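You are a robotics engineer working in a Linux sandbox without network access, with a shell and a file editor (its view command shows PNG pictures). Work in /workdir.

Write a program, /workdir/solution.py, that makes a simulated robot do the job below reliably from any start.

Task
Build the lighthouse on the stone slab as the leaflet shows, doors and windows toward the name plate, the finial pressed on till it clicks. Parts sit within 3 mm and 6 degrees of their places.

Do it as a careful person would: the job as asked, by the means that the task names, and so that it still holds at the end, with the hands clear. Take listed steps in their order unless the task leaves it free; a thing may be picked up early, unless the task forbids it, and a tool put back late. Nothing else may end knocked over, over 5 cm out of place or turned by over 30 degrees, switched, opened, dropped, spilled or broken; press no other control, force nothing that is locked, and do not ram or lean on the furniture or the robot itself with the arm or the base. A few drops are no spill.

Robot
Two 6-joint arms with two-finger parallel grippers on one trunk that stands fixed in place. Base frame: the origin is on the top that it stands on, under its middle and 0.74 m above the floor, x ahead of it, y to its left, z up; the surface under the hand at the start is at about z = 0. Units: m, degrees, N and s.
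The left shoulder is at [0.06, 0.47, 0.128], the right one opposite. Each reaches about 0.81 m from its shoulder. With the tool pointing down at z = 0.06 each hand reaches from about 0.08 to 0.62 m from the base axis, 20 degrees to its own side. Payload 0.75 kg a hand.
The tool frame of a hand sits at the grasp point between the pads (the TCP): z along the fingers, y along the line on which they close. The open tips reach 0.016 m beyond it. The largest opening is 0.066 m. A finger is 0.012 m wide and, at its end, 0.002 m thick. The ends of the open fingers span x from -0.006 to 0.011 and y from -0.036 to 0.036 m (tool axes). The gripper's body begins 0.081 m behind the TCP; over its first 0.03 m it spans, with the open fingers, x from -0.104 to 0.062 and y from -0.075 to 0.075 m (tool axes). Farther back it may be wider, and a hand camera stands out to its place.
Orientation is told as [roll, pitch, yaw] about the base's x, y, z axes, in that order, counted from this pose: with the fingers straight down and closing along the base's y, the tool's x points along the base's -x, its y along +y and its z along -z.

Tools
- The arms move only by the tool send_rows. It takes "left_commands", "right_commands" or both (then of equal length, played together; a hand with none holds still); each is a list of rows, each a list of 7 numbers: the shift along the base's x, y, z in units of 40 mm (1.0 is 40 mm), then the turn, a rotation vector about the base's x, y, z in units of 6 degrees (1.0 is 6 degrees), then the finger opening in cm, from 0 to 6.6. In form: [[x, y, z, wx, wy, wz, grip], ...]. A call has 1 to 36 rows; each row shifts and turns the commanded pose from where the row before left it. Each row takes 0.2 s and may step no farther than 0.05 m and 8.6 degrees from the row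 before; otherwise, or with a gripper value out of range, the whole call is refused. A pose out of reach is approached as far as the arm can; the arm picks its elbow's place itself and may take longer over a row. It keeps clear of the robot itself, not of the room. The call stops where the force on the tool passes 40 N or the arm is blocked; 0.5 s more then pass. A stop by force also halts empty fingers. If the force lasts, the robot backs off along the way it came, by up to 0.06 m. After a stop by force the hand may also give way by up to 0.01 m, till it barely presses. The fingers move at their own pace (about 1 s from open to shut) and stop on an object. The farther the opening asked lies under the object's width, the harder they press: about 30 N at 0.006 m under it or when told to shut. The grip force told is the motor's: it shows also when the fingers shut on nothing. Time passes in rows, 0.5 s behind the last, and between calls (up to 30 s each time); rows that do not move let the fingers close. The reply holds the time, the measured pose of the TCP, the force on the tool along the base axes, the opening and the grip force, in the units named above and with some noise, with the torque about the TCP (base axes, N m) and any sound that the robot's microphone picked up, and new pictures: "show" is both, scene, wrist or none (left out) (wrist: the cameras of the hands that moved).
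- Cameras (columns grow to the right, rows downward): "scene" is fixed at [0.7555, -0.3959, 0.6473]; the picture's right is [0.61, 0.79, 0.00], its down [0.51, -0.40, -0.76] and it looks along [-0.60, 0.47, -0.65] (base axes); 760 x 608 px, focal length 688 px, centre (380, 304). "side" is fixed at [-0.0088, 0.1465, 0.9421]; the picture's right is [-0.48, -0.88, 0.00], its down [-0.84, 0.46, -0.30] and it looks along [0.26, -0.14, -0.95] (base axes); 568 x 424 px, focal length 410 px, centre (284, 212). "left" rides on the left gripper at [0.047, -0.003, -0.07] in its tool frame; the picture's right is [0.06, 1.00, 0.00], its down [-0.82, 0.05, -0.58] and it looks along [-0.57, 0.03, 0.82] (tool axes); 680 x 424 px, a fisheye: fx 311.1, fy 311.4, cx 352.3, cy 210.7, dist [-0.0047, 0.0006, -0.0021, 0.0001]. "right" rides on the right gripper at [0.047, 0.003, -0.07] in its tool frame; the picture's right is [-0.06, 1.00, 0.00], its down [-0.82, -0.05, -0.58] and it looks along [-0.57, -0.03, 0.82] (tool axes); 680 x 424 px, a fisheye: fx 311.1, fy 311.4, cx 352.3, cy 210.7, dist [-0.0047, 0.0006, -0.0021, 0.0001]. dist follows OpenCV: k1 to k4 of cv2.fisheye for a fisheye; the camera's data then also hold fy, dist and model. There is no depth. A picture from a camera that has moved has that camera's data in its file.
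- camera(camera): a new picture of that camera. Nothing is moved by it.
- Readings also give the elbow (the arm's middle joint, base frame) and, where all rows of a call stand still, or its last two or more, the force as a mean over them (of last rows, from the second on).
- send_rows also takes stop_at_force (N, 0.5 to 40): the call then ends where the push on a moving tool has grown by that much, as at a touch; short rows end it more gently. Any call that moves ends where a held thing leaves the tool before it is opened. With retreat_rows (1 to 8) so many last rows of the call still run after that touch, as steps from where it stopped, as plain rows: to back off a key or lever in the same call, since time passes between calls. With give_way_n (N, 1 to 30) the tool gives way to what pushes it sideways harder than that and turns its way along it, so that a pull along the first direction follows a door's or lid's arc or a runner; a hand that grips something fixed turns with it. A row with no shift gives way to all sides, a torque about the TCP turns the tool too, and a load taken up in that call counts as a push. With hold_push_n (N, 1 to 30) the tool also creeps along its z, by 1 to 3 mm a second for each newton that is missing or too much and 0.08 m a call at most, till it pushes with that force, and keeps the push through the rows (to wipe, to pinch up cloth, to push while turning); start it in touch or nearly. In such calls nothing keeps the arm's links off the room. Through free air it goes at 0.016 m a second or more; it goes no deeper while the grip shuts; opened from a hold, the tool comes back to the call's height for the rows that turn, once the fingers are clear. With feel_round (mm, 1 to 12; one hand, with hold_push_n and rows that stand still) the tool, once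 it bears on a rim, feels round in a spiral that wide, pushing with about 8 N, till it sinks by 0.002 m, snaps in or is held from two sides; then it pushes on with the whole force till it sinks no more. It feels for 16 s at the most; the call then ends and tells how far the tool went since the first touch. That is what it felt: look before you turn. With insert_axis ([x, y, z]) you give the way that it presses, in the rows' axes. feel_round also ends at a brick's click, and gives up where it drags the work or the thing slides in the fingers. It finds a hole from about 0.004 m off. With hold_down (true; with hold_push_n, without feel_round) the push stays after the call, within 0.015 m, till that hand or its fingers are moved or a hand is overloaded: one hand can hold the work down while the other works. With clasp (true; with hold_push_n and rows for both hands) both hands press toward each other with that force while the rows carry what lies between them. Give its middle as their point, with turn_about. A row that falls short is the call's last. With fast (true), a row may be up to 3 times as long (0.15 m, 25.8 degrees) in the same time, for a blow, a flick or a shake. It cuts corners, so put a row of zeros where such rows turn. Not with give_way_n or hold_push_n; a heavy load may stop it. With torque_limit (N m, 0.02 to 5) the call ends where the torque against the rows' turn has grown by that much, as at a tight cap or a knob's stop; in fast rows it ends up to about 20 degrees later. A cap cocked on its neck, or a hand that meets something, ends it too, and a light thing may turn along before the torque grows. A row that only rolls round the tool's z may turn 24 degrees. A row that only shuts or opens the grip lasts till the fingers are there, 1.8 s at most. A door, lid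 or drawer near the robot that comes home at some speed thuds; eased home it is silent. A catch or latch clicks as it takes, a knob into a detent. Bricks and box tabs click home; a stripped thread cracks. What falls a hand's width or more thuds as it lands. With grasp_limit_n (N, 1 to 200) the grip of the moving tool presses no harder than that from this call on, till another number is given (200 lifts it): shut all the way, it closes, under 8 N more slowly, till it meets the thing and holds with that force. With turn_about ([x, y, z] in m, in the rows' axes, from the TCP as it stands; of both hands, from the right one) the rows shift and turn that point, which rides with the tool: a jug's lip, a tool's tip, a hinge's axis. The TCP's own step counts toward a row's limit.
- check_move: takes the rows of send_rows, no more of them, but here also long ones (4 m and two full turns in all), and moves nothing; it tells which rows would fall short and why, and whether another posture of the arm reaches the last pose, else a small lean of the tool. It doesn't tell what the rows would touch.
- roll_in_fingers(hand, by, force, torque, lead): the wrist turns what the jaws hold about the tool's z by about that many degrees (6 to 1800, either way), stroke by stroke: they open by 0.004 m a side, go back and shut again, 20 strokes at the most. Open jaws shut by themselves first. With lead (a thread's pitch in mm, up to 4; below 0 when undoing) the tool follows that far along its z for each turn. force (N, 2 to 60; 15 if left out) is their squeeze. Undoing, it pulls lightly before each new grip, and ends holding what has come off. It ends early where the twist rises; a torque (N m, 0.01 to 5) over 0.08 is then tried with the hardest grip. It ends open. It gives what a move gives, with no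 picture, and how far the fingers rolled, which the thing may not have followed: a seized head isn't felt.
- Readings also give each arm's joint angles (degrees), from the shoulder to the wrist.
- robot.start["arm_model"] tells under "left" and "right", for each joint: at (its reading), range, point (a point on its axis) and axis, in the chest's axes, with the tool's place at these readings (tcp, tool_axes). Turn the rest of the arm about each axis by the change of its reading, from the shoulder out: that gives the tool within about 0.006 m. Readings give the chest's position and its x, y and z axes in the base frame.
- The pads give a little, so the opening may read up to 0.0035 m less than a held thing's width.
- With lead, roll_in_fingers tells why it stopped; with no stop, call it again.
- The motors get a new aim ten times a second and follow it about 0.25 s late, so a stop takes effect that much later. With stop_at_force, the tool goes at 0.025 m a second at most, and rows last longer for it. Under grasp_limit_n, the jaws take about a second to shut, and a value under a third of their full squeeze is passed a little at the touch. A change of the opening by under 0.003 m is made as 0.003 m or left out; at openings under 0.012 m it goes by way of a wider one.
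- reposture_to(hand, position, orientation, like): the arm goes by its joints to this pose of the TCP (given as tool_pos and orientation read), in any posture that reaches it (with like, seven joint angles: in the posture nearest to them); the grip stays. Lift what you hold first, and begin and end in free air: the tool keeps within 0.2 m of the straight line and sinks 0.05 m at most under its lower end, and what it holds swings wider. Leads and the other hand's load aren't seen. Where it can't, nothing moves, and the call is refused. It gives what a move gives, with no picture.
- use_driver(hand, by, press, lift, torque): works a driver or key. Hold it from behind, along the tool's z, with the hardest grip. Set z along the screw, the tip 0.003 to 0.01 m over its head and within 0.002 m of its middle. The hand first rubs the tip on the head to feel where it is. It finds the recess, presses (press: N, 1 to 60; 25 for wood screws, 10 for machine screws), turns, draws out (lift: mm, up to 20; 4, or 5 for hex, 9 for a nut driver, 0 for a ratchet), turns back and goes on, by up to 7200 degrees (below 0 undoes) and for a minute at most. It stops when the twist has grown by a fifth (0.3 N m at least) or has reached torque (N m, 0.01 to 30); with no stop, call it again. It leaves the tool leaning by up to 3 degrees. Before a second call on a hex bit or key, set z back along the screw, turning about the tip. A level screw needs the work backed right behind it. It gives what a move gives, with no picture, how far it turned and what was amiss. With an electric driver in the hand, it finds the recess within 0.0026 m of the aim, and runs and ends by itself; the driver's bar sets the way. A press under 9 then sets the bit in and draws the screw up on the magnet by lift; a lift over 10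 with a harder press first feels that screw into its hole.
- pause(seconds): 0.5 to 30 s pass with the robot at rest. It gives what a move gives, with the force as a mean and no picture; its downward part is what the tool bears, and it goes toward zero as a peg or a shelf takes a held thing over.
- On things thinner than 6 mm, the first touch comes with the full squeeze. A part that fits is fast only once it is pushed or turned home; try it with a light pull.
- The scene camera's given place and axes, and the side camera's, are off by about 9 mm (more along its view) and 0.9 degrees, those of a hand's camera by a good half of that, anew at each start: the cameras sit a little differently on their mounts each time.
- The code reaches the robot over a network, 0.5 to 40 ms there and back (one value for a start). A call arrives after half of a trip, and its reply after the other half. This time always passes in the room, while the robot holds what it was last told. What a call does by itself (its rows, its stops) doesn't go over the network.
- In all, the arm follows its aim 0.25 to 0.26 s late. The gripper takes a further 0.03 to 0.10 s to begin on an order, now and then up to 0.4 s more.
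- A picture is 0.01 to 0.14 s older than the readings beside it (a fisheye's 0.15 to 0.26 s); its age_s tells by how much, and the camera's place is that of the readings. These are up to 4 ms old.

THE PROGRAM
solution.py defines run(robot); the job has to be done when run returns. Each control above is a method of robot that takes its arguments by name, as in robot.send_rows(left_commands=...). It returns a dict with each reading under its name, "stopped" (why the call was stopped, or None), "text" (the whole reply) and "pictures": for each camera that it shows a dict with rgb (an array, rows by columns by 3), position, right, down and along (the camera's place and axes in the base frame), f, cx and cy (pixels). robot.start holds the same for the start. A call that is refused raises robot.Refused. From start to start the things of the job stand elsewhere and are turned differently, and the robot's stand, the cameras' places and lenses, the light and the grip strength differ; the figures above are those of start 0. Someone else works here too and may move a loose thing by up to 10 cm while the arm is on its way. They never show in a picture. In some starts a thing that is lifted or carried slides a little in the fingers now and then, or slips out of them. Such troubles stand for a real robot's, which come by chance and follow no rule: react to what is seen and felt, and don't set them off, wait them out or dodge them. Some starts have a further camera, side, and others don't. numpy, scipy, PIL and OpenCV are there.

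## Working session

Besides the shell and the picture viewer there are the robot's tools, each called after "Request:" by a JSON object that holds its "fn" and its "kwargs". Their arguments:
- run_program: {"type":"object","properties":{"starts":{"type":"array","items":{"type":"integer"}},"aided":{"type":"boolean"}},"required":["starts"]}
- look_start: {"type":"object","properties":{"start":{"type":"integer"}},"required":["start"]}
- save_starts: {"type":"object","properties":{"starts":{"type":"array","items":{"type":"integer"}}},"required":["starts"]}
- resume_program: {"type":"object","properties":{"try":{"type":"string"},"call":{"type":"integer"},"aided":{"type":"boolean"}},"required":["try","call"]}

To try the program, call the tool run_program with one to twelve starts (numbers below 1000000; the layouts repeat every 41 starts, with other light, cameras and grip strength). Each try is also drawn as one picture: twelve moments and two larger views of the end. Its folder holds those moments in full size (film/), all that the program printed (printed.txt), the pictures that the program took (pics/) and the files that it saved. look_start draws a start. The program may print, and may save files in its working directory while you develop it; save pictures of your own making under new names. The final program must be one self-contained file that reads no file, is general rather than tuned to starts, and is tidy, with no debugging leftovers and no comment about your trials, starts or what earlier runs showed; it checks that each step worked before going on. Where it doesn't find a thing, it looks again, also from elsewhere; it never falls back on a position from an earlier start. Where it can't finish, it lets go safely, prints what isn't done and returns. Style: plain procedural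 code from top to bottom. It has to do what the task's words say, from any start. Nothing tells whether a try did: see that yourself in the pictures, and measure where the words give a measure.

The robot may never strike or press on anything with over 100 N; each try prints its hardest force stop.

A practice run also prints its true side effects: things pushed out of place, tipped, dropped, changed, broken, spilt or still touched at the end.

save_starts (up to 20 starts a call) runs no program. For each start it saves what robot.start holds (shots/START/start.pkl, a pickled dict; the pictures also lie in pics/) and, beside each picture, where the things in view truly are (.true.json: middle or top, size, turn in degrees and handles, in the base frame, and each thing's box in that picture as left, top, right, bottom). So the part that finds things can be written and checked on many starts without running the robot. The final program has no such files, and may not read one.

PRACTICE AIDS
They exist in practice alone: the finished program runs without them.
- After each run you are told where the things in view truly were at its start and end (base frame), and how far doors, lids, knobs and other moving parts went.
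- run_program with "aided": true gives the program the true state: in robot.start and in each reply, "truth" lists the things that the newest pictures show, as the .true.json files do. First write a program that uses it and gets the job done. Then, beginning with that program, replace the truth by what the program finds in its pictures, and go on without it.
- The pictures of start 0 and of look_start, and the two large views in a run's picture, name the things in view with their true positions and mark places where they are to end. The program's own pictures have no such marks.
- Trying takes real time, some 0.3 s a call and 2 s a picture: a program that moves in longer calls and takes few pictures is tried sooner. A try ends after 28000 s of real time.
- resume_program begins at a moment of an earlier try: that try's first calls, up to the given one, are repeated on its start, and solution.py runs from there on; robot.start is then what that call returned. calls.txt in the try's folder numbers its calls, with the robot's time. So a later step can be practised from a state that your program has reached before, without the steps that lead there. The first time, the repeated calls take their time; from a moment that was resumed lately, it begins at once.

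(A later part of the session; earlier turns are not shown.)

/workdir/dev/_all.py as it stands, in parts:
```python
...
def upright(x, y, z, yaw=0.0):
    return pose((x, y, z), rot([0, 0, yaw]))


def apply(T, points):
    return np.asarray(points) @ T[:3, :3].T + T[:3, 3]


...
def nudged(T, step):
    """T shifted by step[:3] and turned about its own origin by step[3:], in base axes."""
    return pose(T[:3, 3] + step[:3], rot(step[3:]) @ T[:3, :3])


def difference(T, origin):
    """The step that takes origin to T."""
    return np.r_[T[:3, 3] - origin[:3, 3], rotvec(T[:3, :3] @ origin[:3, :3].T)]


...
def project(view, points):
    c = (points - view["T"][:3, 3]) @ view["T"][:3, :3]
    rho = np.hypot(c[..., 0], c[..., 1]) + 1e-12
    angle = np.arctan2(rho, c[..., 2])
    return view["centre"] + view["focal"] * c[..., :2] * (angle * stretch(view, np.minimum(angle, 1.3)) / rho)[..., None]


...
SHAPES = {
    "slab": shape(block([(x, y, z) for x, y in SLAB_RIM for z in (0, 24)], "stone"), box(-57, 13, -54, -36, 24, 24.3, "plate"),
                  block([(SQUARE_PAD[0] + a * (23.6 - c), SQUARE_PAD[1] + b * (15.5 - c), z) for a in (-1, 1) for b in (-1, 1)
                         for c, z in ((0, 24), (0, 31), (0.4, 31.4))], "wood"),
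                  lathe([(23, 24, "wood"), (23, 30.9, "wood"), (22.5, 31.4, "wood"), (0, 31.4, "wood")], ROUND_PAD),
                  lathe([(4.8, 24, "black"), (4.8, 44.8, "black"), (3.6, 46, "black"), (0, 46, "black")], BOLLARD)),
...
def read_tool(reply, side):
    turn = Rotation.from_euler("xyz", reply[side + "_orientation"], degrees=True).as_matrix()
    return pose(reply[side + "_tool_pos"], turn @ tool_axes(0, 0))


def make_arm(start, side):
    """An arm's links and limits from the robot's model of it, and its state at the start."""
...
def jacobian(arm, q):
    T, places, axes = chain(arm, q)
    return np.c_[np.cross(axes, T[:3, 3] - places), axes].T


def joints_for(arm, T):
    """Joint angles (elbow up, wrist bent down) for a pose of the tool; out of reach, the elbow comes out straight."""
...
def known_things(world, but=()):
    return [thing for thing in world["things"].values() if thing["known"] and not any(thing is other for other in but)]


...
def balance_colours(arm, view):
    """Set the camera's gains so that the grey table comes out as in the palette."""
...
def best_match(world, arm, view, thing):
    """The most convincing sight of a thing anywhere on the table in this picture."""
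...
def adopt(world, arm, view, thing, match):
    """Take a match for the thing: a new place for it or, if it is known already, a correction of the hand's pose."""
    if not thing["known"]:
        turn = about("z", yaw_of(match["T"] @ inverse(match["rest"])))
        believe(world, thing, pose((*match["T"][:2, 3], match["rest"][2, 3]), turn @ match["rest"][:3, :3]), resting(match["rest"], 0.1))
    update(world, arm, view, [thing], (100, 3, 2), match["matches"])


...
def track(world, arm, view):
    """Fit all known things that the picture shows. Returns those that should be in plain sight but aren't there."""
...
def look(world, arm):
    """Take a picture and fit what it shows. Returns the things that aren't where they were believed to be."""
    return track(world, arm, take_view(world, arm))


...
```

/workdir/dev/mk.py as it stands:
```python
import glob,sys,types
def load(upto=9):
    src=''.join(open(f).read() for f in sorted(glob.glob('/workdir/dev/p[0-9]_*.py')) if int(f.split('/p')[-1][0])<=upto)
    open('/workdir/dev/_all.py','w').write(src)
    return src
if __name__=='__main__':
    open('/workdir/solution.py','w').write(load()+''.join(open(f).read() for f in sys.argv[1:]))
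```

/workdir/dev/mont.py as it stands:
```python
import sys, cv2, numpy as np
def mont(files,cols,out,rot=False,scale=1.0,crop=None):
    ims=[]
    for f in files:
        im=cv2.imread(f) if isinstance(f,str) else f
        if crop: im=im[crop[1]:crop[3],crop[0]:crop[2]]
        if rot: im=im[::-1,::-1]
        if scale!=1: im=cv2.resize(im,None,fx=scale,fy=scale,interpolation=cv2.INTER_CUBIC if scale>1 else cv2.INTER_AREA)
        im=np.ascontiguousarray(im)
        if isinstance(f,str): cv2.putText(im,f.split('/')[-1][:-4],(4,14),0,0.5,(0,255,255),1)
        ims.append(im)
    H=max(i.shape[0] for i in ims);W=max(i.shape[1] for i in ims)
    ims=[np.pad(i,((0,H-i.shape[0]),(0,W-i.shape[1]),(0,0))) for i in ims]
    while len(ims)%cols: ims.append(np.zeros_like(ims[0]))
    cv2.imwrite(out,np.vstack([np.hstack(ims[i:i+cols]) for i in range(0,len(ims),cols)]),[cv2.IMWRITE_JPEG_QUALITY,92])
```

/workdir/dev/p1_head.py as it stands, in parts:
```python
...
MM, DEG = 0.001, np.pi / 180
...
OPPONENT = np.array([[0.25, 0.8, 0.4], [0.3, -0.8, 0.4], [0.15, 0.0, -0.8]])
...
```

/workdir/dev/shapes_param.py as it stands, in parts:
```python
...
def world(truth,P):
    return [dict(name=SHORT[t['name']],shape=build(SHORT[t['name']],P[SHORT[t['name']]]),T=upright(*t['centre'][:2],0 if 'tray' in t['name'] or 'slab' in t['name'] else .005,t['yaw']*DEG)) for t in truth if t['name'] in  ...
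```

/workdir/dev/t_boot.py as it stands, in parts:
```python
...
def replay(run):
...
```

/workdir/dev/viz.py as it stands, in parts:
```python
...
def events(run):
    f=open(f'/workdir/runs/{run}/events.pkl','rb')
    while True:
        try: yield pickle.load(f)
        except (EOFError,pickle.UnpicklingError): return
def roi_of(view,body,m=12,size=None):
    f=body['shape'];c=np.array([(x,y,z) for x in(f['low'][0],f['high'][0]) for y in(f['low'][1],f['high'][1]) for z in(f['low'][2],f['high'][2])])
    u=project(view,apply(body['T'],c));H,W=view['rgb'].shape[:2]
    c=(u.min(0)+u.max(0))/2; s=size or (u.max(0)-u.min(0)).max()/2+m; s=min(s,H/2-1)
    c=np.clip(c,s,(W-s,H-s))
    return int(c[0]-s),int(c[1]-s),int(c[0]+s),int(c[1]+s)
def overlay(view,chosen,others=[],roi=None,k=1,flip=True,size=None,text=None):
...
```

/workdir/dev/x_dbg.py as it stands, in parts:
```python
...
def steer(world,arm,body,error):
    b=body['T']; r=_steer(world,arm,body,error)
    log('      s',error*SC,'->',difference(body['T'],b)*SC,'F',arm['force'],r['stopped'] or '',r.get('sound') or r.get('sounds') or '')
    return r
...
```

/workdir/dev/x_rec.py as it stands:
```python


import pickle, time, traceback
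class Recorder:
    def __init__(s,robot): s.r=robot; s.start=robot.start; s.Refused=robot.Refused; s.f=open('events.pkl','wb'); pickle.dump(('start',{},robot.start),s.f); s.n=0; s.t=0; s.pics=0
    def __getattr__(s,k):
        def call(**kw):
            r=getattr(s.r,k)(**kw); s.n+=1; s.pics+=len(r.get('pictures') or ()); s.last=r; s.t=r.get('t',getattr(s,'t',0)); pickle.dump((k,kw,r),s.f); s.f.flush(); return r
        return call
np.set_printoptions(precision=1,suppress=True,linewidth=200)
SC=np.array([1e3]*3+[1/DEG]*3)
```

```bash
cd /workdir; grep -n "PLAN" runs/017_start1/log.txt | cut -c1-50; awk '/PLAN finial/{f=1} f' runs/017_start1/log.txt | grep -v "^\[\]" | cut -c1-200; grep "  V" runs/017_start5/log.txt | tail -8 | cut -c1-220; ls runs/017_start1/v*.jpg | tail -1
```

```text
8:PLAN cottage right 4.9098651006547165 29.9999999
46:PLAN roof right 4.489131408916217 29.9999999999
91:PLAN life ring right 3.8957381413300842 29.9999
129:PLAN door drum left 4.96 29.999999999999993
169:PLAN wide red drum left 4.96 29.99999999999999
209:PLAN window drum left 4.96 29.999999999999993
249:PLAN narrow red drum left 4.96 29.999999999999
286:PLAN gallery right 4.420033315618123 29.999999
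324:PLAN lamp right 4.377198159174894 40.000000000
370:PLAN lantern right 4.586875938996148 40.000000
410:PLAN dome left 4.513449746316054 29.9999999999
449:PLAN finial right 4.054025422465926 40.0000000
PLAN finial right 4.054025422465926 40.000000000000014
  travel finial => True w66.0 q[ -9.   1.  71.   0. 108. -10.] 0.1s
  travel finial => True w66.0 q[ 71.  28.  96. -41.  72. 123.] 0.1s
  V90 t670 c507 hand[-0.1  0.6 -0.2 -0.2 -0.4 -0. ] part[-0.2 -0.6 -0.   0.  -0.   0. ] 0.38/77 base 0.00/0 err[-0.2 -1.7 -0.5] tilt0  0.2s
      s [ 17.7 -10.    0.    0.3   0.5  -0.3] -> [16.8 -8.6 -3.   0.2  0.4 -0.7] F [0.9 2.9 1.6]  
      s [  1.3  -1.4 -22.2   0.2   0.2   0.2] -> [  1.3  -1.  -18.8   0.1   0.    0.3] F [0.4 0.7 2.4]  
      s [ 0.4 -0.7 -7.1  0.1  0.2 -0. ] -> [ 0.8 -0.8 -8.   0.1 -0.1 -0. ] F [-1.   0.1  2.2]  
  V91 t674 c512 hand[-0.1 -0.  -0.1  0.   0.1  0. ] part[ 0.1 -0.  -0.1  0.   0.   0. ] 0.34/101 base 0.00/0 err[-0.1 -1.7 -0.6] tilt0  0.1s
      s [ -0.   -0.1 -18.3   0.1   0.2  -0. ] -> [ -0.3  -0.7 -17.9   0.1   0.1  -0.3] F [-0.3  0.5  1.7]  
      s [ 0.2  0.4 -4.   0.   0.1  0.2] -> [ 0.3  1.  -4.2  0.  -0.   0.1] F [0.1 1.  2.5]  
  set_fingers finial => dict w13.3 q[ 68.  34.  99. -44.  64. 127.] 0.0s
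  V92 t678 c518 hand[-0.1 -0.   0.1  0.  -0.  -0. ] part[ 0.4 -0.4 -0.2  0.  -0.7  0. ] 0.38/69 base 0.00/0 err[ 0.1 -1.9 -1. ] tilt2  0.1s
  grasp finial => None w13.3 q[ 68.  30.  98. -42.  68. 123.] 0.6s
  travel finial => True w13.3 q[67. 43. 31. -4. 68.  7.] 0.4s
  V93 t691 c522 hand[ 0.3 -0.5 -0.1 -0.2  0.1 -0. ] part[ 0.7  0.1 -0.6 -0.2 -0.1 -0. ] 0.38/70 base 0.44/205 REL[ 0.2  3.8 15.7 -1.6  1.1 -0. ] err[0.6 0.2 0.1] tilt3 [('lantern', 0.05)] 0.5s
      s [-0.1 -2.6  0.   1.3 -0.9  0. ] -> [-1.  -1.8 -1.1  1.1 -0.5  0.2] F [ 5.2 12.5  4.4]  
      s [ 0.6 -1.3  0.   0.4 -0.5 -0.1] -> [ 1.3 -1.   0.2  0.4 -0.6 -0.1] F [ 4.5 12.   3.8]  
      s [-0.3 -0.7 -0.1  0.2  0.  -0. ] -> [-0.5 -1.  -0.  -0.1 -0.  -0.1] F [ 5.4 12.7  4. ]  
  V94 t694 c527 hand[ 0.   0.1  0.1  0.   0.  -0. ] part[ 0.   0.2  0.1 -0.1  0.1 -0. ] 0.35/69 base 0.43/199 REL[ 0.1  0.1 14.9 -0.4  0.1  0. ] err[0.2 0.4 0.4] tilt1 [('lantern', 0.08)] 0.4s
      s [-0.  -0.  -1.5  0.   0.   0. ] -> [ 0.2 -0.2 -1.3 -0.  -0.  -0.1] F [ 4.8 12.2  3.9]  
      s [-0.2  0.1 -1.5  0.   0.   0. ] -> [ 0.1  0.  -1.6 -0.  -0.   0. ] F [ 5.2 12.8  4.2]  
      s [-0.2  0.1 -1.5  0.   0.   0. ] -> [-0.1 -0.2 -1.8  0.1 -0.1  0. ] F [ 4.7 12.7  4.5]  
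      s [-0.2  0.2 -1.5  0.   0.   0. ] -> [ 0.1  0.2 -1.2 -0.1  0.1  0.1] F [ 6.5 12.4  4.2]  
      s [-0.2  0.1 -1.5  0.   0.   0. ] -> [ 0.1 -0.4 -2.5 -0.  -0.  -0.2] F [ 4.9 12.5  4.3]  
      s [-0.3  0.3 -0.4  0.   0.   0. ] -> [-0.  -0.1 -0.  -0.   0.   0. ] F [ 5.5 11.4  4.1]  
      s [-0.3  0.4 -0.4  0.   0.   0. ] -> [-0.  0.  0.  0. -0. -0.] F [4.4 6.4 1. ]  
      s [-0.3  0.4 -0.4  0.   0.   0. ] -> [ 0.2  0.1  0.1  0.1  0.  -0. ] F [3.1 6.8 2.1]  
      s [-0.4  0.3 -0.4  0.   0.   0. ] -> [ 0. -0.  0.  0.  0. -0.] F [2.5 8.  0.9]  
      s [-0.4  0.3 -0.4  0.   0.   0. ] -> [ 0. -0.  0.  0.  0. -0.] F [4.1 7.3 1.4]  
      s [-0.4  0.3 -0.4  0.   0.   0. ] -> [-0.8  0.9 -0.6  0.1 -0.1  0. ] F [ 5.5 10.7  3.3]  
      s [ 0.1 -0.3 -1.5  0.   0.   0. ] -> [ 0.1  0.4 -2.7  0.  -0.2 -0.1] F [ 5.1 11.4  3.5]  
      s [ 0.  -0.3 -2.5  0.   0.   0. ] -> [-0.3 -1.  -2.2 -0.  -0.   0. ] F [ 5.4 11.6  3.3]  
      s [ 0.1  0.  -2.5  0.   0.   0. ] -> [ 0.1  0.3 -0.7  0.2 -0.1  0. ] F [ 5.3 11.9  4.7]  
      s [ 0.1 -0.  -2.5  0.   0.   0. ] -> [ 0.1  0.  -0.1  0.3 -0.2  0. ] F [ 5.2 11.8  4.3]  
      s [ 0.  -0.  -2.5  0.   0.   0. ] -> [-0.1 -0.7 -0.1  0.3 -0.2  0. ] F [ 4.1 11.3  5.2]  
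  lower finial => 0.007664583172315364 w13.3 q[67. 38. 44. -5. 57.  8.] 0.1s
  V95 t707 c545 hand[ 0.   0.3  0.1 -0.1 -0.   0. ] part[-0.1  0.1  0.1  0.6  0.9  0. ] 0.24/68 base 0.40/167 REL[ 0.   0.2  0.4  1.1  0.4 -0. ] err[ 0.9  0.6 -0.2] tilt0 [('lamp', 0.02)] 0.5s
  fit_in finial => True w13.3 q[67. 38. 43. -5. 59.  8.] 2.0s
      s [ 0.3  0.8 -3.   0.   0.   0. ] -> [ 0.2  0.3  0.7  0.1 -0.1 -0. ] F [0.7 1.8 0.6]  
      s [ 0.2  0.6 -3.   0.   0.   0. ] -> [ 0.4  1.2 -0.8  0.4 -0.1  0.1] F [2.3 4.7 2.5]  
      s [-0.   0.1 -3.   0.   0.   0. ] -> [ 0.1  0.6 -1.2  0.1 -0.1  0. ] F [2.7 4.3 3.4]  
      s [-0.1 -0.3 -3.   0.   0.   0. ] -> [ 0.5  1.  -4.3  0.1 -0.1  0.1] F [4.2 9.1 7.9]  
      s [-0.3 -0.8 -3.   0.   0.   0. ] -> [-0.2 -0.6 -0.1  0.3 -0.2 -0.1] F [4.  8.1 8. ]  
      s [-0.2 -0.5 -3.   0.   0.   0. ] -> [-0.4 -0.8  0.   0.3 -0.1  0.1] F [4.  9.8 8.5]  
      s [-0.  -0.1 -3.   0.   0.   0. ] -> [-0.   0.  -0.1  0.3 -0.2  0. ] F [3.3 7.9 8.4]  
      s [-0.  -0.1 -3.   0.   0.   0. ] -> [ 0.1 -0.1  0.   0.3 -0.2  0. ] F [ 3.5  7.4 10.6]  
      s [-0.1 -0.1 -3.   0.   0.   0. ] -> [-0.1  0.  -0.2  0.3 -0.1  0.1] F [ 3.3  6.8 11.6]  
      s [-0.  -0.1 -3.   0.   0.   0. ] -> [ 0.1  0.   0.   0.3 -0.2  0. ] F [ 3.1  6.2 12.7]  
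      s [-0.1 -0.1 -3.   0.   0.   0. ] -> [-0.  -0.1 -0.2  0.3 -0.2  0. ] F [ 2.6  5.9 13.4]  
      s [-0.1 -0.1 -3.   0.   0.   0. ] -> [ 0.   0.1  0.   0.4 -0.1  0.1] F [ 2.2  6.2 14. ]  
      s [-0.1 -0.1 -3.   0.   0.   0. ] -> [-0.2 -0.7 -0.1  0.4 -0.1 -0. ] F [ 2.9  6.7 15.4]  
      s [ 0.   0.2 -3.   0.   0.   0. ] -> [ 0.1  0.3 -0.1  0.3 -0.2  0. ] F [ 3.1  5.8 16.2]  
  V96 t719 c562 hand[ 0.3  0.7  0.2 -0.1 -0.   0.1] part[ 0.3  0.7  0.1 -0.5  0.4  0.1] 0.19/63 base 0.37/166 REL[ 0.2  0.5 -0.   4.3 -1.   0. ] err[0.9 1.3 0.4] tilt4 [('lamp', 0.01)] 0.4s
  set_fingers finial => dict w25.3 q[67. 37. 44. -6. 58.  9.] 0.0s
  set_fingers finial => dict w65.8 q[68. 36. 40. -5. 65.  8.] 0.0s
  V97 t726 c568 hand[-0.1 -0.3  0.1  0.  -0.  -0. ] [('lantern', 0.1)] 0.4s
  V98 t726 c568 hand[-0.  -0.1  0.   0.  -0.  -0. ] part[0. 0. 0. 0. 0. 0.] 0.09/74 base 0.43/105 REL[ 1.5  0.6  1.8 -0.6  0.6  0. ] err[1261.4  913.8  982.3] tilt85 [('lantern', 0.1), ('finial', 0.09
  let_go finial => False w65.8 q[68. 36. 40. -5. 65.  8.] 0.9s
  travel finial => True w65.8 q[ 10.   0.  72.   1. 107.  10.] 0.1s
  V66 t541 c415 hand[ 0.  -0.3 -0.8  0.2 -0.1  0. ] part[ 0.1 -0.  -0.  -0.  -0.   0. ] 0.49/108 base 0.00/0 err[ 2.7 -0.3 -0.8] tilt0  0.2s
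  V67 t546 c420 hand[ 0.3 -0.1 -0.1  0.   0.  -0.1] part[-0. -0. -0. -0.  0. -0.] 0.32/138 base 0.00/0 err[ 2.7 -0.4 -0.9] tilt0  0.1s
  V68 t559 c435 hand[ 0.  -0.1 -0.1 -0.  -0.   0. ] part[ 0.4 -0.5 -0.1 -0.1 -0.8  0. ] 0.32/95 base 0.00/0 err[ 3.1 -0.6 -0.3] tilt1  0.2s
  V69 t570 c439 hand[-0.3 -0.2  1.  -0.1 -0.2 -0. ] part[-0.4 -0.5  1.2  0.1 -0.6 -0. ] 0.22/96 base 0.51/580 REL[ 0.6  3.7 20.7 -0.9  0.4 -0. ] err[2.3 0.7 0.8] tilt2  0.3s
  V70 t581 c455 hand[ 0.2  0.1  0.2 -0.   0.   0. ] part[ 0.3  0.1  0.1 -0.3  0.2  0. ] 0.22/96 base 0.45/526 REL[-0.2 -0.7 15.1 -0.7  0.3  0. ] err[2.3 1.3 0.1] tilt2  0.3s
  V71 t592 c469 hand[ 0.   0.1  0.   0.   0.  -0. ] part[ 0.1  0.   0.  -0.2 -0.  -0. ] 0.13/66 base 0.35/451 REL[ 0.   0.4  0.1 -0.2  0.   0. ] err[2.5 0.8 0.1] tilt1  0.3s
  V72 t598 c475 hand[ 0.  -0.2 -0.2  0.1 -0.  -0. ]  0.2s
  V73 t598 c475 hand[ 0.2  0.1 -0.   0.  -0.   0. ] part[-0.7 -0.2  0.  -0.5  2.1  0. ] 0.34/94 base 0.50/458 REL[-2.2 -2.   1.8 -2.3  3.1  0. ] err[ 0.2 -1.1  1.9] tilt0  0.4s
runs/017_start1/v098.jpg
```

```bash
cd /workdir; cat > dev/zoom.py <<'E'
from viz import *
def load(run,i):
    w,side,rgb,free,v=pickle.load(open(f'/workdir/runs/{run}/w{i:03d}.pkl','rb'))
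    rgb=rgb.astype(np.float32); v=dict(v,rgb=rgb,opponent=(rgb@OPPONENT).astype(np.float32),free=free.astype(np.float32))
    for n,t in w['things'].items(): t['shape']=SHAPES[n]
    return w,w['arms'][side],v
if __name__=='__main__':
    ims=[]; size=int(sys.argv[1]); name=sys.argv[2]
    for a in sys.argv[3:]:
        run,idx=a.split(':')
        for i in map(int,idx.split(',')):
            w,arm,v=load(run,i); track(w,arm,v); roi=roi_of(v,w['things'][name],size=size)
            ims+=[overlay(v,[],roi=roi,size=260,text=str(i)),overlay(v,[t for t in known_things(w) if t['name']!='leaflet'],roi=roi,size=260)]
    mont(ims,6,'/workdir/v/a.jpg')
E
python3 dev/zoom.py 60 finial 017_start1:91,92,93,94,95,96,98 017_start1:90; cp v/a.jpg v/b.jpg;  python3 dev/zoom.py 80 lamp 017_start5:67,68,70,71,73 017_start1:77,78,79,81
```

```text
(no output)
```

View /workdir/v/b.jpg

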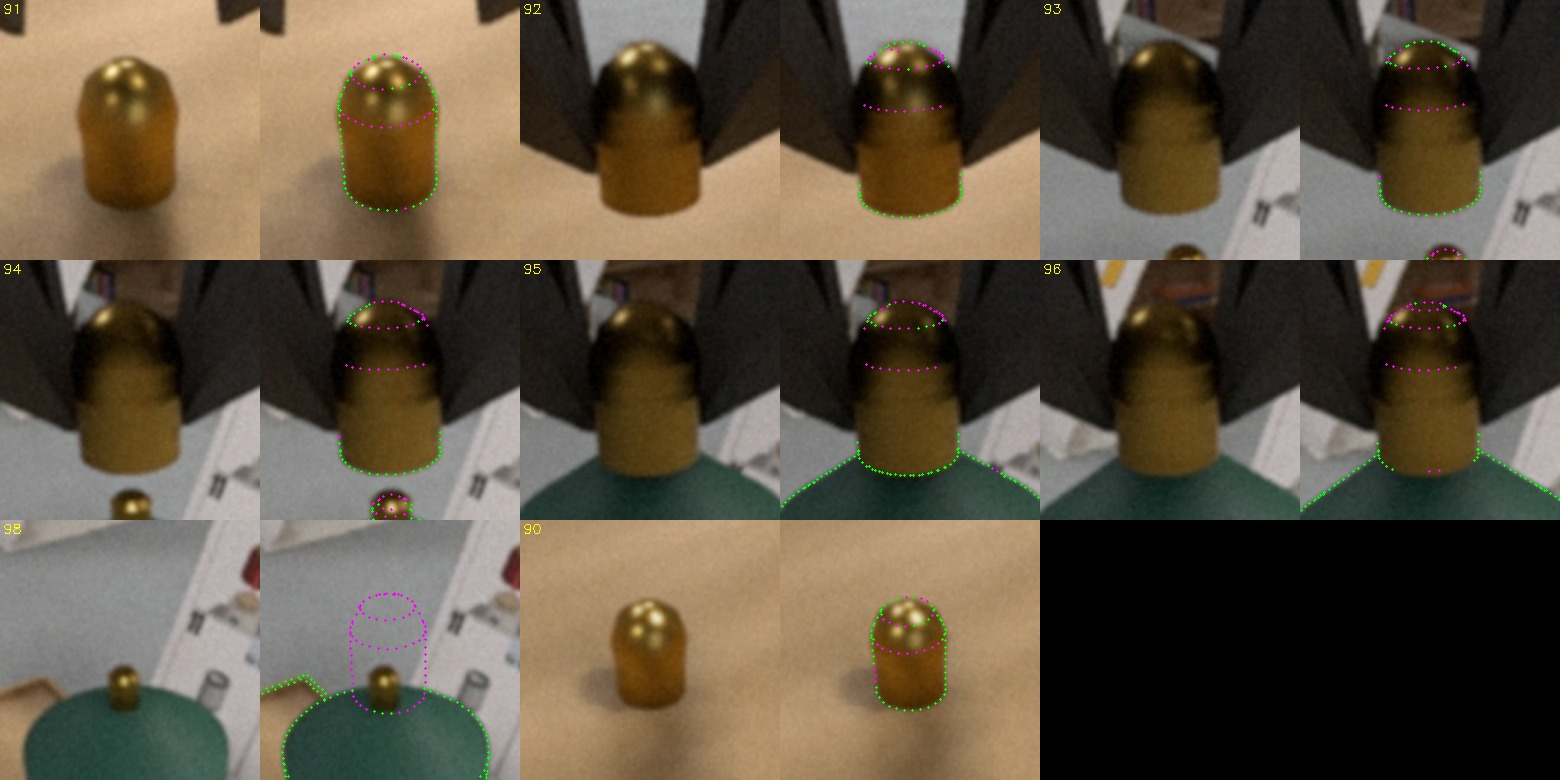

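View /workdir/v/a.jpg

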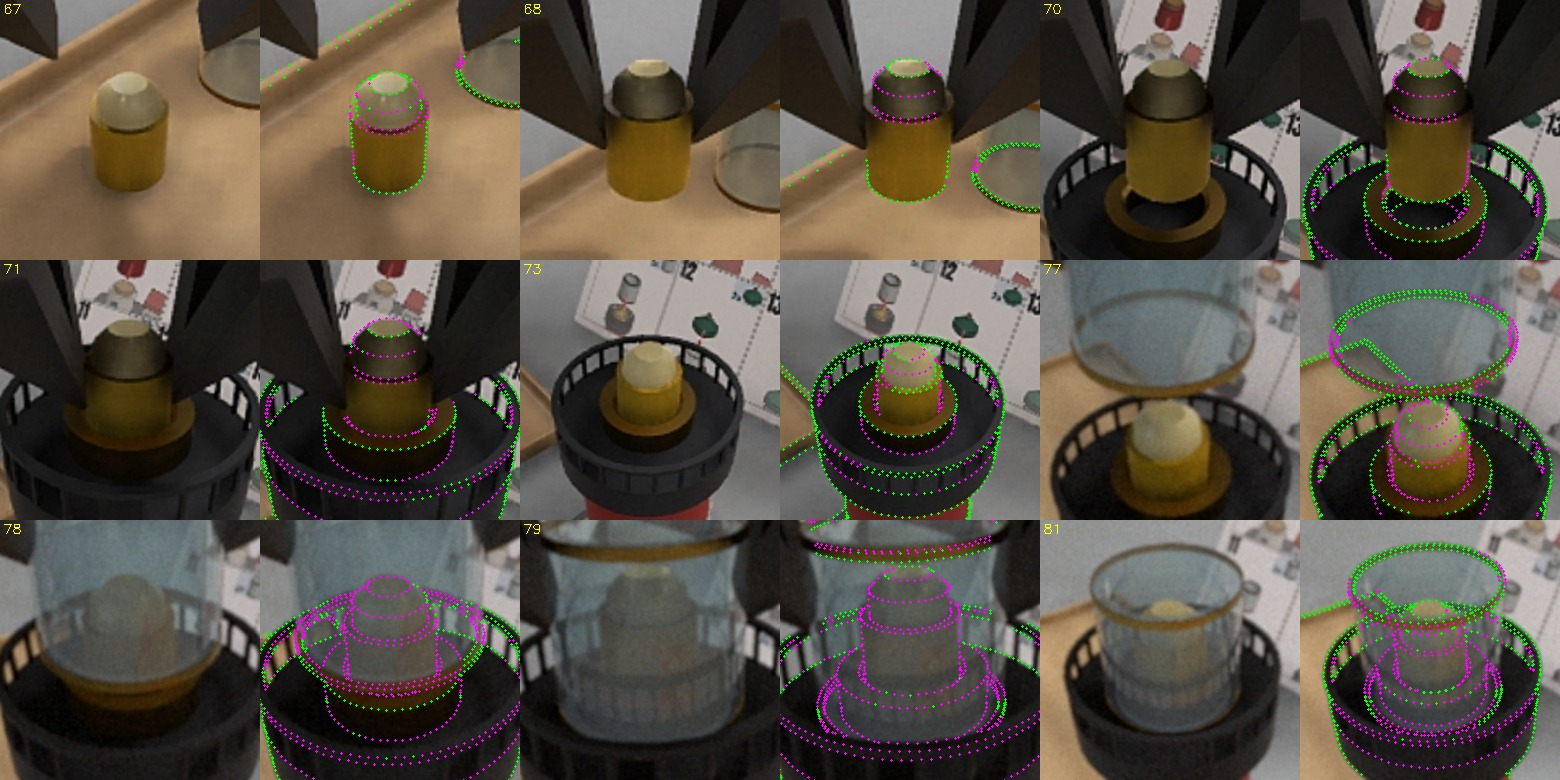

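```bash
cd /workdir; export OMP_NUM_THREADS=1; cat > /tmp/j.py <<'E'
import sys; sys.path.insert(0,'/workdir/dev')
from viz import *
keys=set()
for i,(k,kw,r) in enumerate(events('017_start1')):
    if k=='send_rows':
        ex=[l for l in r['text'].split('\n') if not l.startswith(('left','right','chest','t:'))]
        if ex: print(i,ex)
        if i>=540: print(i,r['t'],r['right_tool_pos'],r['right_contact_force'],r['right_grip_width'],r['right_grasp_force'],round(sum(x[2] for x in kw['right_commands'])*40,1))
    keys|=set(r)
    if k=='camera' and i>500: print([(t['name'],t['centre'],t['tilt'],t['foot_top_z']) for t in r['truth'] if 'finial' in t['name'] or 'dome' in t['name']])
print(keys)
E
python3 /tmp/j.py
```

```text
[('green dome', [0.317, 0.094, 0.227], 0, [0.21, 0.244]), ('brass finial', [0.32, -0.178, 0.016], 0, [0.005, 0.026])]
[('green dome', [0.317, 0.094, 0.227], 0, [0.21, 0.244]), ('brass finial', [0.32, -0.178, 0.016], 0, [0.005, 0.026])]
[('green dome', [0.317, 0.094, 0.227], 0, [0.21, 0.244]), ('brass finial', [0.32, -0.178, 0.016], 0, [0.005, 0.026])]
[('green dome', [0.317, 0.094, 0.227], 0, [0.21, 0.244]), ('brass finial', [0.319, -0.182, 0.045], 2, [0.034, 0.055])]
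[('green dome', [0.317, 0.094, 0.227], 0, [0.21, 0.244]), ('brass finial', [0.316, 0.098, 0.263], 3, [0.252, 0.274])]
[('green dome', [0.317, 0.094, 0.227], 0, [0.21, 0.244]), ('brass finial', [0.316, 0.094, 0.262], 1, [0.252, 0.273])]
540 704.3 [0.3123, 0.0927, 0.2608] [5.4, 11.6, 3.3] 0.0133 32.9 -2.5
541 705.0 [0.3124, 0.0929, 0.2601] [5.3, 11.9, 4.7] 0.0133 32.9 -2.5
542 705.7 [0.3124, 0.0928, 0.26] [5.2, 11.8, 4.3] 0.0133 32.7 -2.5
543 706.5 [0.3122, 0.092, 0.2599] [4.1, 11.3, 5.2] 0.0133 33.6 -2.5
544 707.2 [0.3122, 0.092, 0.2599] [5.2, 11.5, 5.3] 0.0133 33.0 0.0
[('green dome', [0.316, 0.093, 0.227], 0, [0.21, 0.244]), ('brass finial', [0.315, 0.093, 0.248], 0, [0.237, 0.258])]
546 708.5 [0.3116, 0.0903, 0.2655] [-1.0, -4.7, -3.8] 0.0133 32.8 7.7
547 709.2 [0.3118, 0.0906, 0.2662] [0.7, 1.8, 0.6] 0.0133 32.8 -3.0
548 709.9 [0.3122, 0.0916, 0.2654] [2.3, 4.7, 2.5] 0.0133 33.4 -3.0
549 710.6 [0.3123, 0.0922, 0.2642] [2.7, 4.3, 3.4] 0.0133 33.0 -3.0
550 711.4 [0.3128, 0.0932, 0.2599] [4.2, 9.1, 7.9] 0.0133 33.0 -3.0
551 712.1 [0.3125, 0.0925, 0.2598] [4.0, 8.1, 8.0] 0.0133 33.1 -3.0
552 712.8 [0.3121, 0.0916, 0.2598] [4.0, 9.8, 8.5] 0.0133 32.8 -3.0
553 713.6 [0.312, 0.0915, 0.2597] [3.3, 7.9, 8.4] 0.0133 33.4 -3.0
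554 714.3 [0.312, 0.0913, 0.2597] [3.5, 7.4, 10.6] 0.0133 33.3 -3.0
555 715.1 [0.3119, 0.0912, 0.2595] [3.3, 6.8, 11.6] 0.0133 33.1 -3.0
556 715.8 [0.3119, 0.0911, 0.2595] [3.1, 6.2, 12.7] 0.0133 33.4 -3.0
557 716.5 [0.3118, 0.0909, 0.2593] [2.6, 5.9, 13.4] 0.0133 32.7 -3.0
558 717.2 [0.3118, 0.0908, 0.2593] [2.2, 6.2, 14.0] 0.0133 33.2 -3.0
559 717.9 [0.3115, 0.0899, 0.2592] [2.9, 6.7, 15.4] 0.0133 32.8 -3.0
560 718.7 [0.3115, 0.0901, 0.2591] [3.1, 5.8, 16.2] 0.0133 32.5 -3.0
561 719.4 [0.3115, 0.0901, 0.2591] [2.5, 6.2, 16.4] 0.0133 33.1 0.0
[('green dome', [0.316, 0.092, 0.227], 0, [0.21, 0.244]), ('brass finial', [0.315, 0.092, 0.247], 4, [0.236, 0.258])]
563 720.6 [0.3108, 0.0876, 0.2702] [-3.1, -8.7, -3.7] 0.0133 32.9 39.0
564 ['heard: thud']
564 722.5 [0.3118, 0.0879, 0.2712] [-0.3, 0.8, 0.2] 0.0253 0.0 0.0
565 ['heard: thud']
565 723.7 [0.3031, 0.0751, 0.2977] [-0.1, 1.9, -2.6] 0.0253 0.1 42.7
566 725.2 [0.3018, 0.0757, 0.3001] [1.5, 4.6, -1.1] 0.0658 0.0 0.0
567 725.9 [0.3018, 0.0757, 0.3001] [1.9, 3.0, -0.6] 0.0658 0.0 0.0
[('green dome', [0.317, 0.094, 0.227], 0, [0.21, 0.244]), ('brass finial', [-0.943, -0.819, -0.733], 85, [-0.743, -0.722])]
569 734.6 [0.3724, -0.3813, 0.3244] [6.9, 0.9, 4.0] 0.0658 0.0 6.6
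570 736.3 [0.3451, -0.4189, 0.3268] [6.0, 1.7, 4.1] 0.0658 0.1 1.0
{'chest position', 't', 'left_orientation', 'left_contact_force', 'truth', 'chest axes', 'right_elbow', 'arm_model', 'left_grip_width', 'right_tool_pos', 'right_joint angles', "left joints allow a turn about the tool's z of", 'right_grasp_force', 'right_contact_force', 'right_wrist_torque', 'left_joint angles', 'left_elbow', "right joints allow a turn about the tool's z of", 'pictures', 'taken', 'left_mean force', 'right_mean force', 'left_grasp_force', 'text', 'right_orientation', 'stopped', 'heard', 'right_grip_width', 'left_tool_pos', 'left_wrist_torque'}
```

```bash
cd /workdir; export OMP_NUM_THREADS=1; sed -n '543,547p' runs/017_start1/calls.txt | cut -c1-160; cat > dev/x_resume.py <<'E'

def resumed(robot,run,i):
    w,side,rgb,free,v=pickle.load(open(f'/workdir/runs/{run}/w{i:03d}.pkl','rb'))
    for n,t in w['things'].items(): t['shape']=SHAPES[n]
    w['robot']=robot; return w,w['arms'][side]
E
cat > dev/x_press.py <<'E'
def run(robot):
    robot=Recorder(robot); world,arm=resumed(robot,'017_start1',95); part=world['things']['finial']; _W['part']=part
    look(world,arm); goal=part['T']
    for i in range(30):
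        e=difference(goal,part['T']); r=steer(world,arm,part,np.r_[.6*e[:2],-.003,e[3:]*1.0]); print(i,difference(part['T'],goal)*SC,arm['force'],r.get('heard') or '',r['stopped'] or '')
        if i%8==7: look(world,arm)
        if r.get('heard') or r['stopped']: break
    look(world,arm)
    for i in range(20):
        e=difference(goal,part['T']); r=steer(world,arm,part,np.r_[.6*e[:2],.005,e[3:]*1.0]); print(i,difference(part['T'],goal)*SC,arm['force'],r.get('heard') or '',r['stopped'] or '')
        if part['T'][2,3]>goal[2,3]+.001: break
    look(world,arm)
E
python3 dev/mk.py dev/x_rec.py dev/x_dbg.py dev/x_resume.py dev/x_press.py
```

```text
543 706.5 s send_rows
544 707.2 s send_rows
545 707.2 s camera
546 708.5 s send_rows
547 709.2 s send_rows
```

Request:
{"fn": "resume_program", "kwargs": {"try": "017_start1", "call": 544, "aided": true}}

```text
start 1: the program ran to its end; ended at 730 s after 33 calls; force stops 0; side effects: lh finial is still touched; picture: runs/018_start1/film.png
truly, at the start (base frame, m): stone slab middle [0.313, 0.057, 0.023], turned -83.0 degrees; door drum middle [0.372, 0.335, 0.027], turned -88.0 degrees; wide red drum middle [0.27, 0.237, 0.027], turned -88.0 degrees; window drum middle [0.267, 0.332, 0.027], turned -88.0 degrees; narrow red drum middle [0.375, 0.24, 0.027], turned -88.0 degrees; black gallery middle [0.38, -0.124, 0.017], turned -93.0 degrees; yellow lamp middle [0.385, -0.187, 0.019], turned -93.0 degrees; clear lantern middle [0.377, -0.242, 0.023], turned -93.0 degrees; green dome middle [0.313, -0.118, 0.022], turned -93.0 degrees; white cottage middle [0.25, -0.125, 0.021], turned -93.0 degrees; red roof middle [0.245, -0.219, 0.021], turned -93.0 degrees; orange life ring middle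 [0.312, -0.238, 0.01], turned -93.0 degrees; brass finial middle [0.32, -0.178, 0.016], turned -93.0 degrees; lantern tray middle [0.315, -0.178, 0.008], turned -93.0 degrees; tower tray middle [0.323, 0.284, 0.008], turned -88.0 degrees; lighthouse leaflet middle [0.588, 0.121, 0.133], turned -81.0 degrees
truly, at the end (base frame, m): stone slab middle [0.313, 0.057, 0.023], turned -83.0 degrees; door drum middle [0.317, 0.094, 0.046], turned -83.0 degrees; wide red drum middle [0.317, 0.094, 0.082], turned 0.0 degrees; window drum middle [0.317, 0.093, 0.118], turned -82.0 degrees; narrow red drum middle [0.317, 0.093, 0.154], turned -1.0 degrees; black gallery middle [0.317, 0.093, 0.18], turned 16.0 degrees; yellow lamp middle [0.316, 0.093, 0.195], turned 17.0 degrees; clear lantern middle [0.316, 0.093, 0.199], turned 1.0 degrees; green dome middle [0.315, 0.093, 0.23], turned -32.0 degrees; white cottage middle [0.34, 0.015, 0.04], turned -83.0 degrees; red roof middle [0.339, 0.014, 0.065], turned -84.0 degrees; orange life ring middle [0.283, 0.006, 0.029], turned -2.0 degrees; brass finial middle [0.315, 0.093, 0.249], turned 0.0 degrees; tower tray middle [0.323, 0.284, 0.008], turned -88.0 degrees; lighthouse leaflet middle [0.588, 0.121, 0.133], turned -81.0 degrees; lantern tray middle [0.315, -0.178, 0.008], turned -93.0 degrees
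0 [-0.1  0.1 -0.1  0.3 -0.1  0.1] [ 3.4 10.3  5.6]  
1 [ 0.3  0.4 -0.1  0.6 -0.3 -0. ] [3.4 8.7 7.3]  
2 [ 0.3  0.4 -0.2  0.6 -0.3 -0. ] [2.  4.6 5.1]  
3 [-0.1 -0.3 -0.2  0.4 -0.3  0. ] [2.  1.8 5.2]  
4 [ 0.  -0.2 -0.3  0.6 -0.4  0. ] [ 4.   7.8 10.6]  
5 [-1.5 -1.8 -0.2  0.2  0.1 -0.1] [-1.7 -3.5  4.4]  
6 [-1.5 -1.7 -0.2  0.2  0.1 -0.1] [-1.  -2.9  6.1]  
7 [-0.6 -0.4 -0.6  0.5 -0.1  0. ] [-2.5 -5.3  6.6]  
8 [ 0.4  1.9 -0.1  0.8 -0.3  0.1] [ 0.7  3.5 14.2]  
9 [ 0.3  0.7 -0.2  0.4 -0.1 -0.1] [-1.7 -4.5  9.8]  
10 [ 0.4  0.9 -0.2  0.6 -0.2  0. ] [ 2.7  5.4 16.8]  
11 [ 0.4  0.4 -0.3  0.8 -0.3  0. ] [ 0.6  2.1 15.3]  
12 [-0.2 -0.4 -0.   0.2 -0.1 -0. ] [-1.8 -3.3 13.3]  
13 [-0.1 -0.1 -0.   0.2 -0.1 -0. ] [ 0.2 -1.4 17. ]  
14 [ 0.7  0.8 -1.3  0.5 -0.4 -0. ] [ 2.6  5.6 20.8] snap 
0 [-0.4 -0.9 -1.3 -0.2  0.1 -0. ] [-2.4 -3.3 13.2]  
1 [-0.1 -0.1 -1.3 -0.8  0.4 -0.1] [-1.2 -4.7 10.7]  
2 [-0.1 -0.1 -1.3 -0.8  0.4  0.2] [ 2.6  5.4 13.8]  
3 [ 0.2  0.  -1.3 -0.3  0.3 -0.1] [ 0.4  1.7 11.3]  
4 [-0.7 -1.9 -1.2 -1.1  0.6 -0.1] [-1.5 -6.7  2.1]  
5 [ 0.1  0.2 -1.2 -0.6  0.3  0.1] [3.4 7.4 9.4]  
6 [ 0.3  0.7 -1.2 -0.5  0.2  0.2] [2.2 6.7 7.6]  
7 [ 0.1  0.3 -1.2 -0.6  0.3  0.2] [1.2 1.2 2.1]  
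8 [ 0.4 -1.9 -0.2 -1.1  0.3 -0.4] [-2. -6. -4.]  
9 [-0.2  0.3  1.5 -0.5  0.2 -0.1] [ 0.8  2.4 -0.3]
```

```bash
cd /workdir; export OMP_NUM_THREADS=1; cat > /tmp/j.py <<'E'
import sys; sys.path.insert(0,'/workdir/dev')
from viz import *
np.set_printoptions(precision=2,suppress=True,linewidth=200)
for run,side in (('018_start1','right'),('016_start1','left')):
    try: E=list(events(run))
    except FileNotFoundError: continue
    arm=make_arm(E[0][2],side); C=arm['command']; G=[];Tq=[]
    for k,kw,r in E[1:]:
        if k!='send_rows' or side+'_commands' not in kw: continue
        for row in kw[side+'_commands']: C=nudged(C,np.array(row[:6])*np.repeat([.04,6*DEG],3))
        q=joints_for(arm,read_tool(r,side)); G.append(joints_for(arm,C)-q); Tq.append(jacobian(arm,q).T@np.r_[r[side+'_contact_force'],r[side+'_wrist_torque']])
    G=np.array(G);Tq=np.array(Tq)
    print([ (round(np.polyfit(G[:,j],Tq[:,j],1)[0],1),round(np.corrcoef(G[:,j],Tq[:,j])[0,1],2)) for j in range(6)]); print(G[::3]/DEG); print(Tq[::3])
E
python3 /tmp/j.py; cat > /tmp/l.py <<'E'
import sys; sys.path.insert(0,'/workdir/dev')
from t_boot import *
ims=[]
for run in ('012_start0','011_start12','012_start22'):
  for i,(w,a,v,truth) in enumerate(replay(run)):
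    if i<2: balance_colours(a,v)
    if i<2:
        for n in('slab',a['side']+' tray'): adopt(w,a,v,w['things'][n],best_match(w,a,v,w['things'][n]))
    track(w,a,v)
    if i in(0,1,2):
        t=truth['leaflet']; T=upright(*t['centre'][:2],0,t['yaw']*DEG); im=v['rgb'][...,::-1].clip(0,255).astype(np.uint8).copy()
        for P,c in (([(-210,-96,0),(210,-96,0),(210,96,0),(-210,96,0),(-210,-96,0)],(0,255,0)),([(-210,-96,0),(-210,96,265),(210,96,265),(210,-96,0)],(0,0,255)),([(-210,-96,0),(-210,40,265),(210,40,265),(210,-96,0)],(255,255,0))):
            for p,q in zip(P,P[1:]): cv2.polylines(im,[project(v,apply(T,np.linspace(p,q,30)*MM)).astype(np.int32)],False,c,1)
        ims.append(im[::-1,::-1])
    if i==2: break
mont(ims,3,'v/a.jpg',scale=.75)
E
python3 /tmp/l.py
```

```text
[(np.float64(17.1), np.float64(0.06)), (np.float64(-160.6), np.float64(-0.88)), (np.float64(-233.9), np.float64(-0.72)), (np.float64(-14.0), np.float64(-0.4)), (np.float64(-19.0), np.float64(-0.17)), (np.float64(1.3), np.float64(0.14))]
[[ 0.    0.    0.    0.    0.    0.  ]
 [-0.01  0.73 -0.12  0.14  0.79 -0.17]
 [-0.09  1.89 -0.65  0.22  0.96 -0.35]
 [-0.13  2.36 -0.54  0.17  0.79 -0.31]
 [-0.1   2.41  0.65  0.03  0.63 -0.14]
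 [-0.11  3.31  0.45  0.09  1.03 -0.22]
 [-0.11  3.61 -0.73  0.2   2.07 -0.28]
 [-0.    2.13 -0.34 -0.16  1.21  0.01]
 [ 0.08  0.93 -0.36 -0.51  0.49  0.48]
 [-0.05 -0.01 -0.38  0.03 -0.39 -0.11]]
[[  0.3   -1.97  -3.99   0.01  -2.69   0.03]
 [  0.05  -2.55  -2.81  -0.14  -1.5   -0.05]
 [  0.08  -3.42  -1.66  -0.08  -0.2   -0.02]
 [ -0.05  -5.29  -2.58  -0.2   -0.08  -0.05]
 [ -0.15  -9.44  -7.76  -0.26  -2.99   0.01]
 [ -0.47 -10.47  -6.99  -0.3   -1.87   0.04]
 [  0.48  -8.87  -5.43  -0.09  -1.34   0.01]
 [  0.19  -6.77  -5.03  -0.09  -1.75   0.03]
 [  0.48  -3.53  -3.76   0.04  -1.82  -0.01]
 [  0.14   0.59  -0.07  -0.04  -0.28  -0.04]]
```

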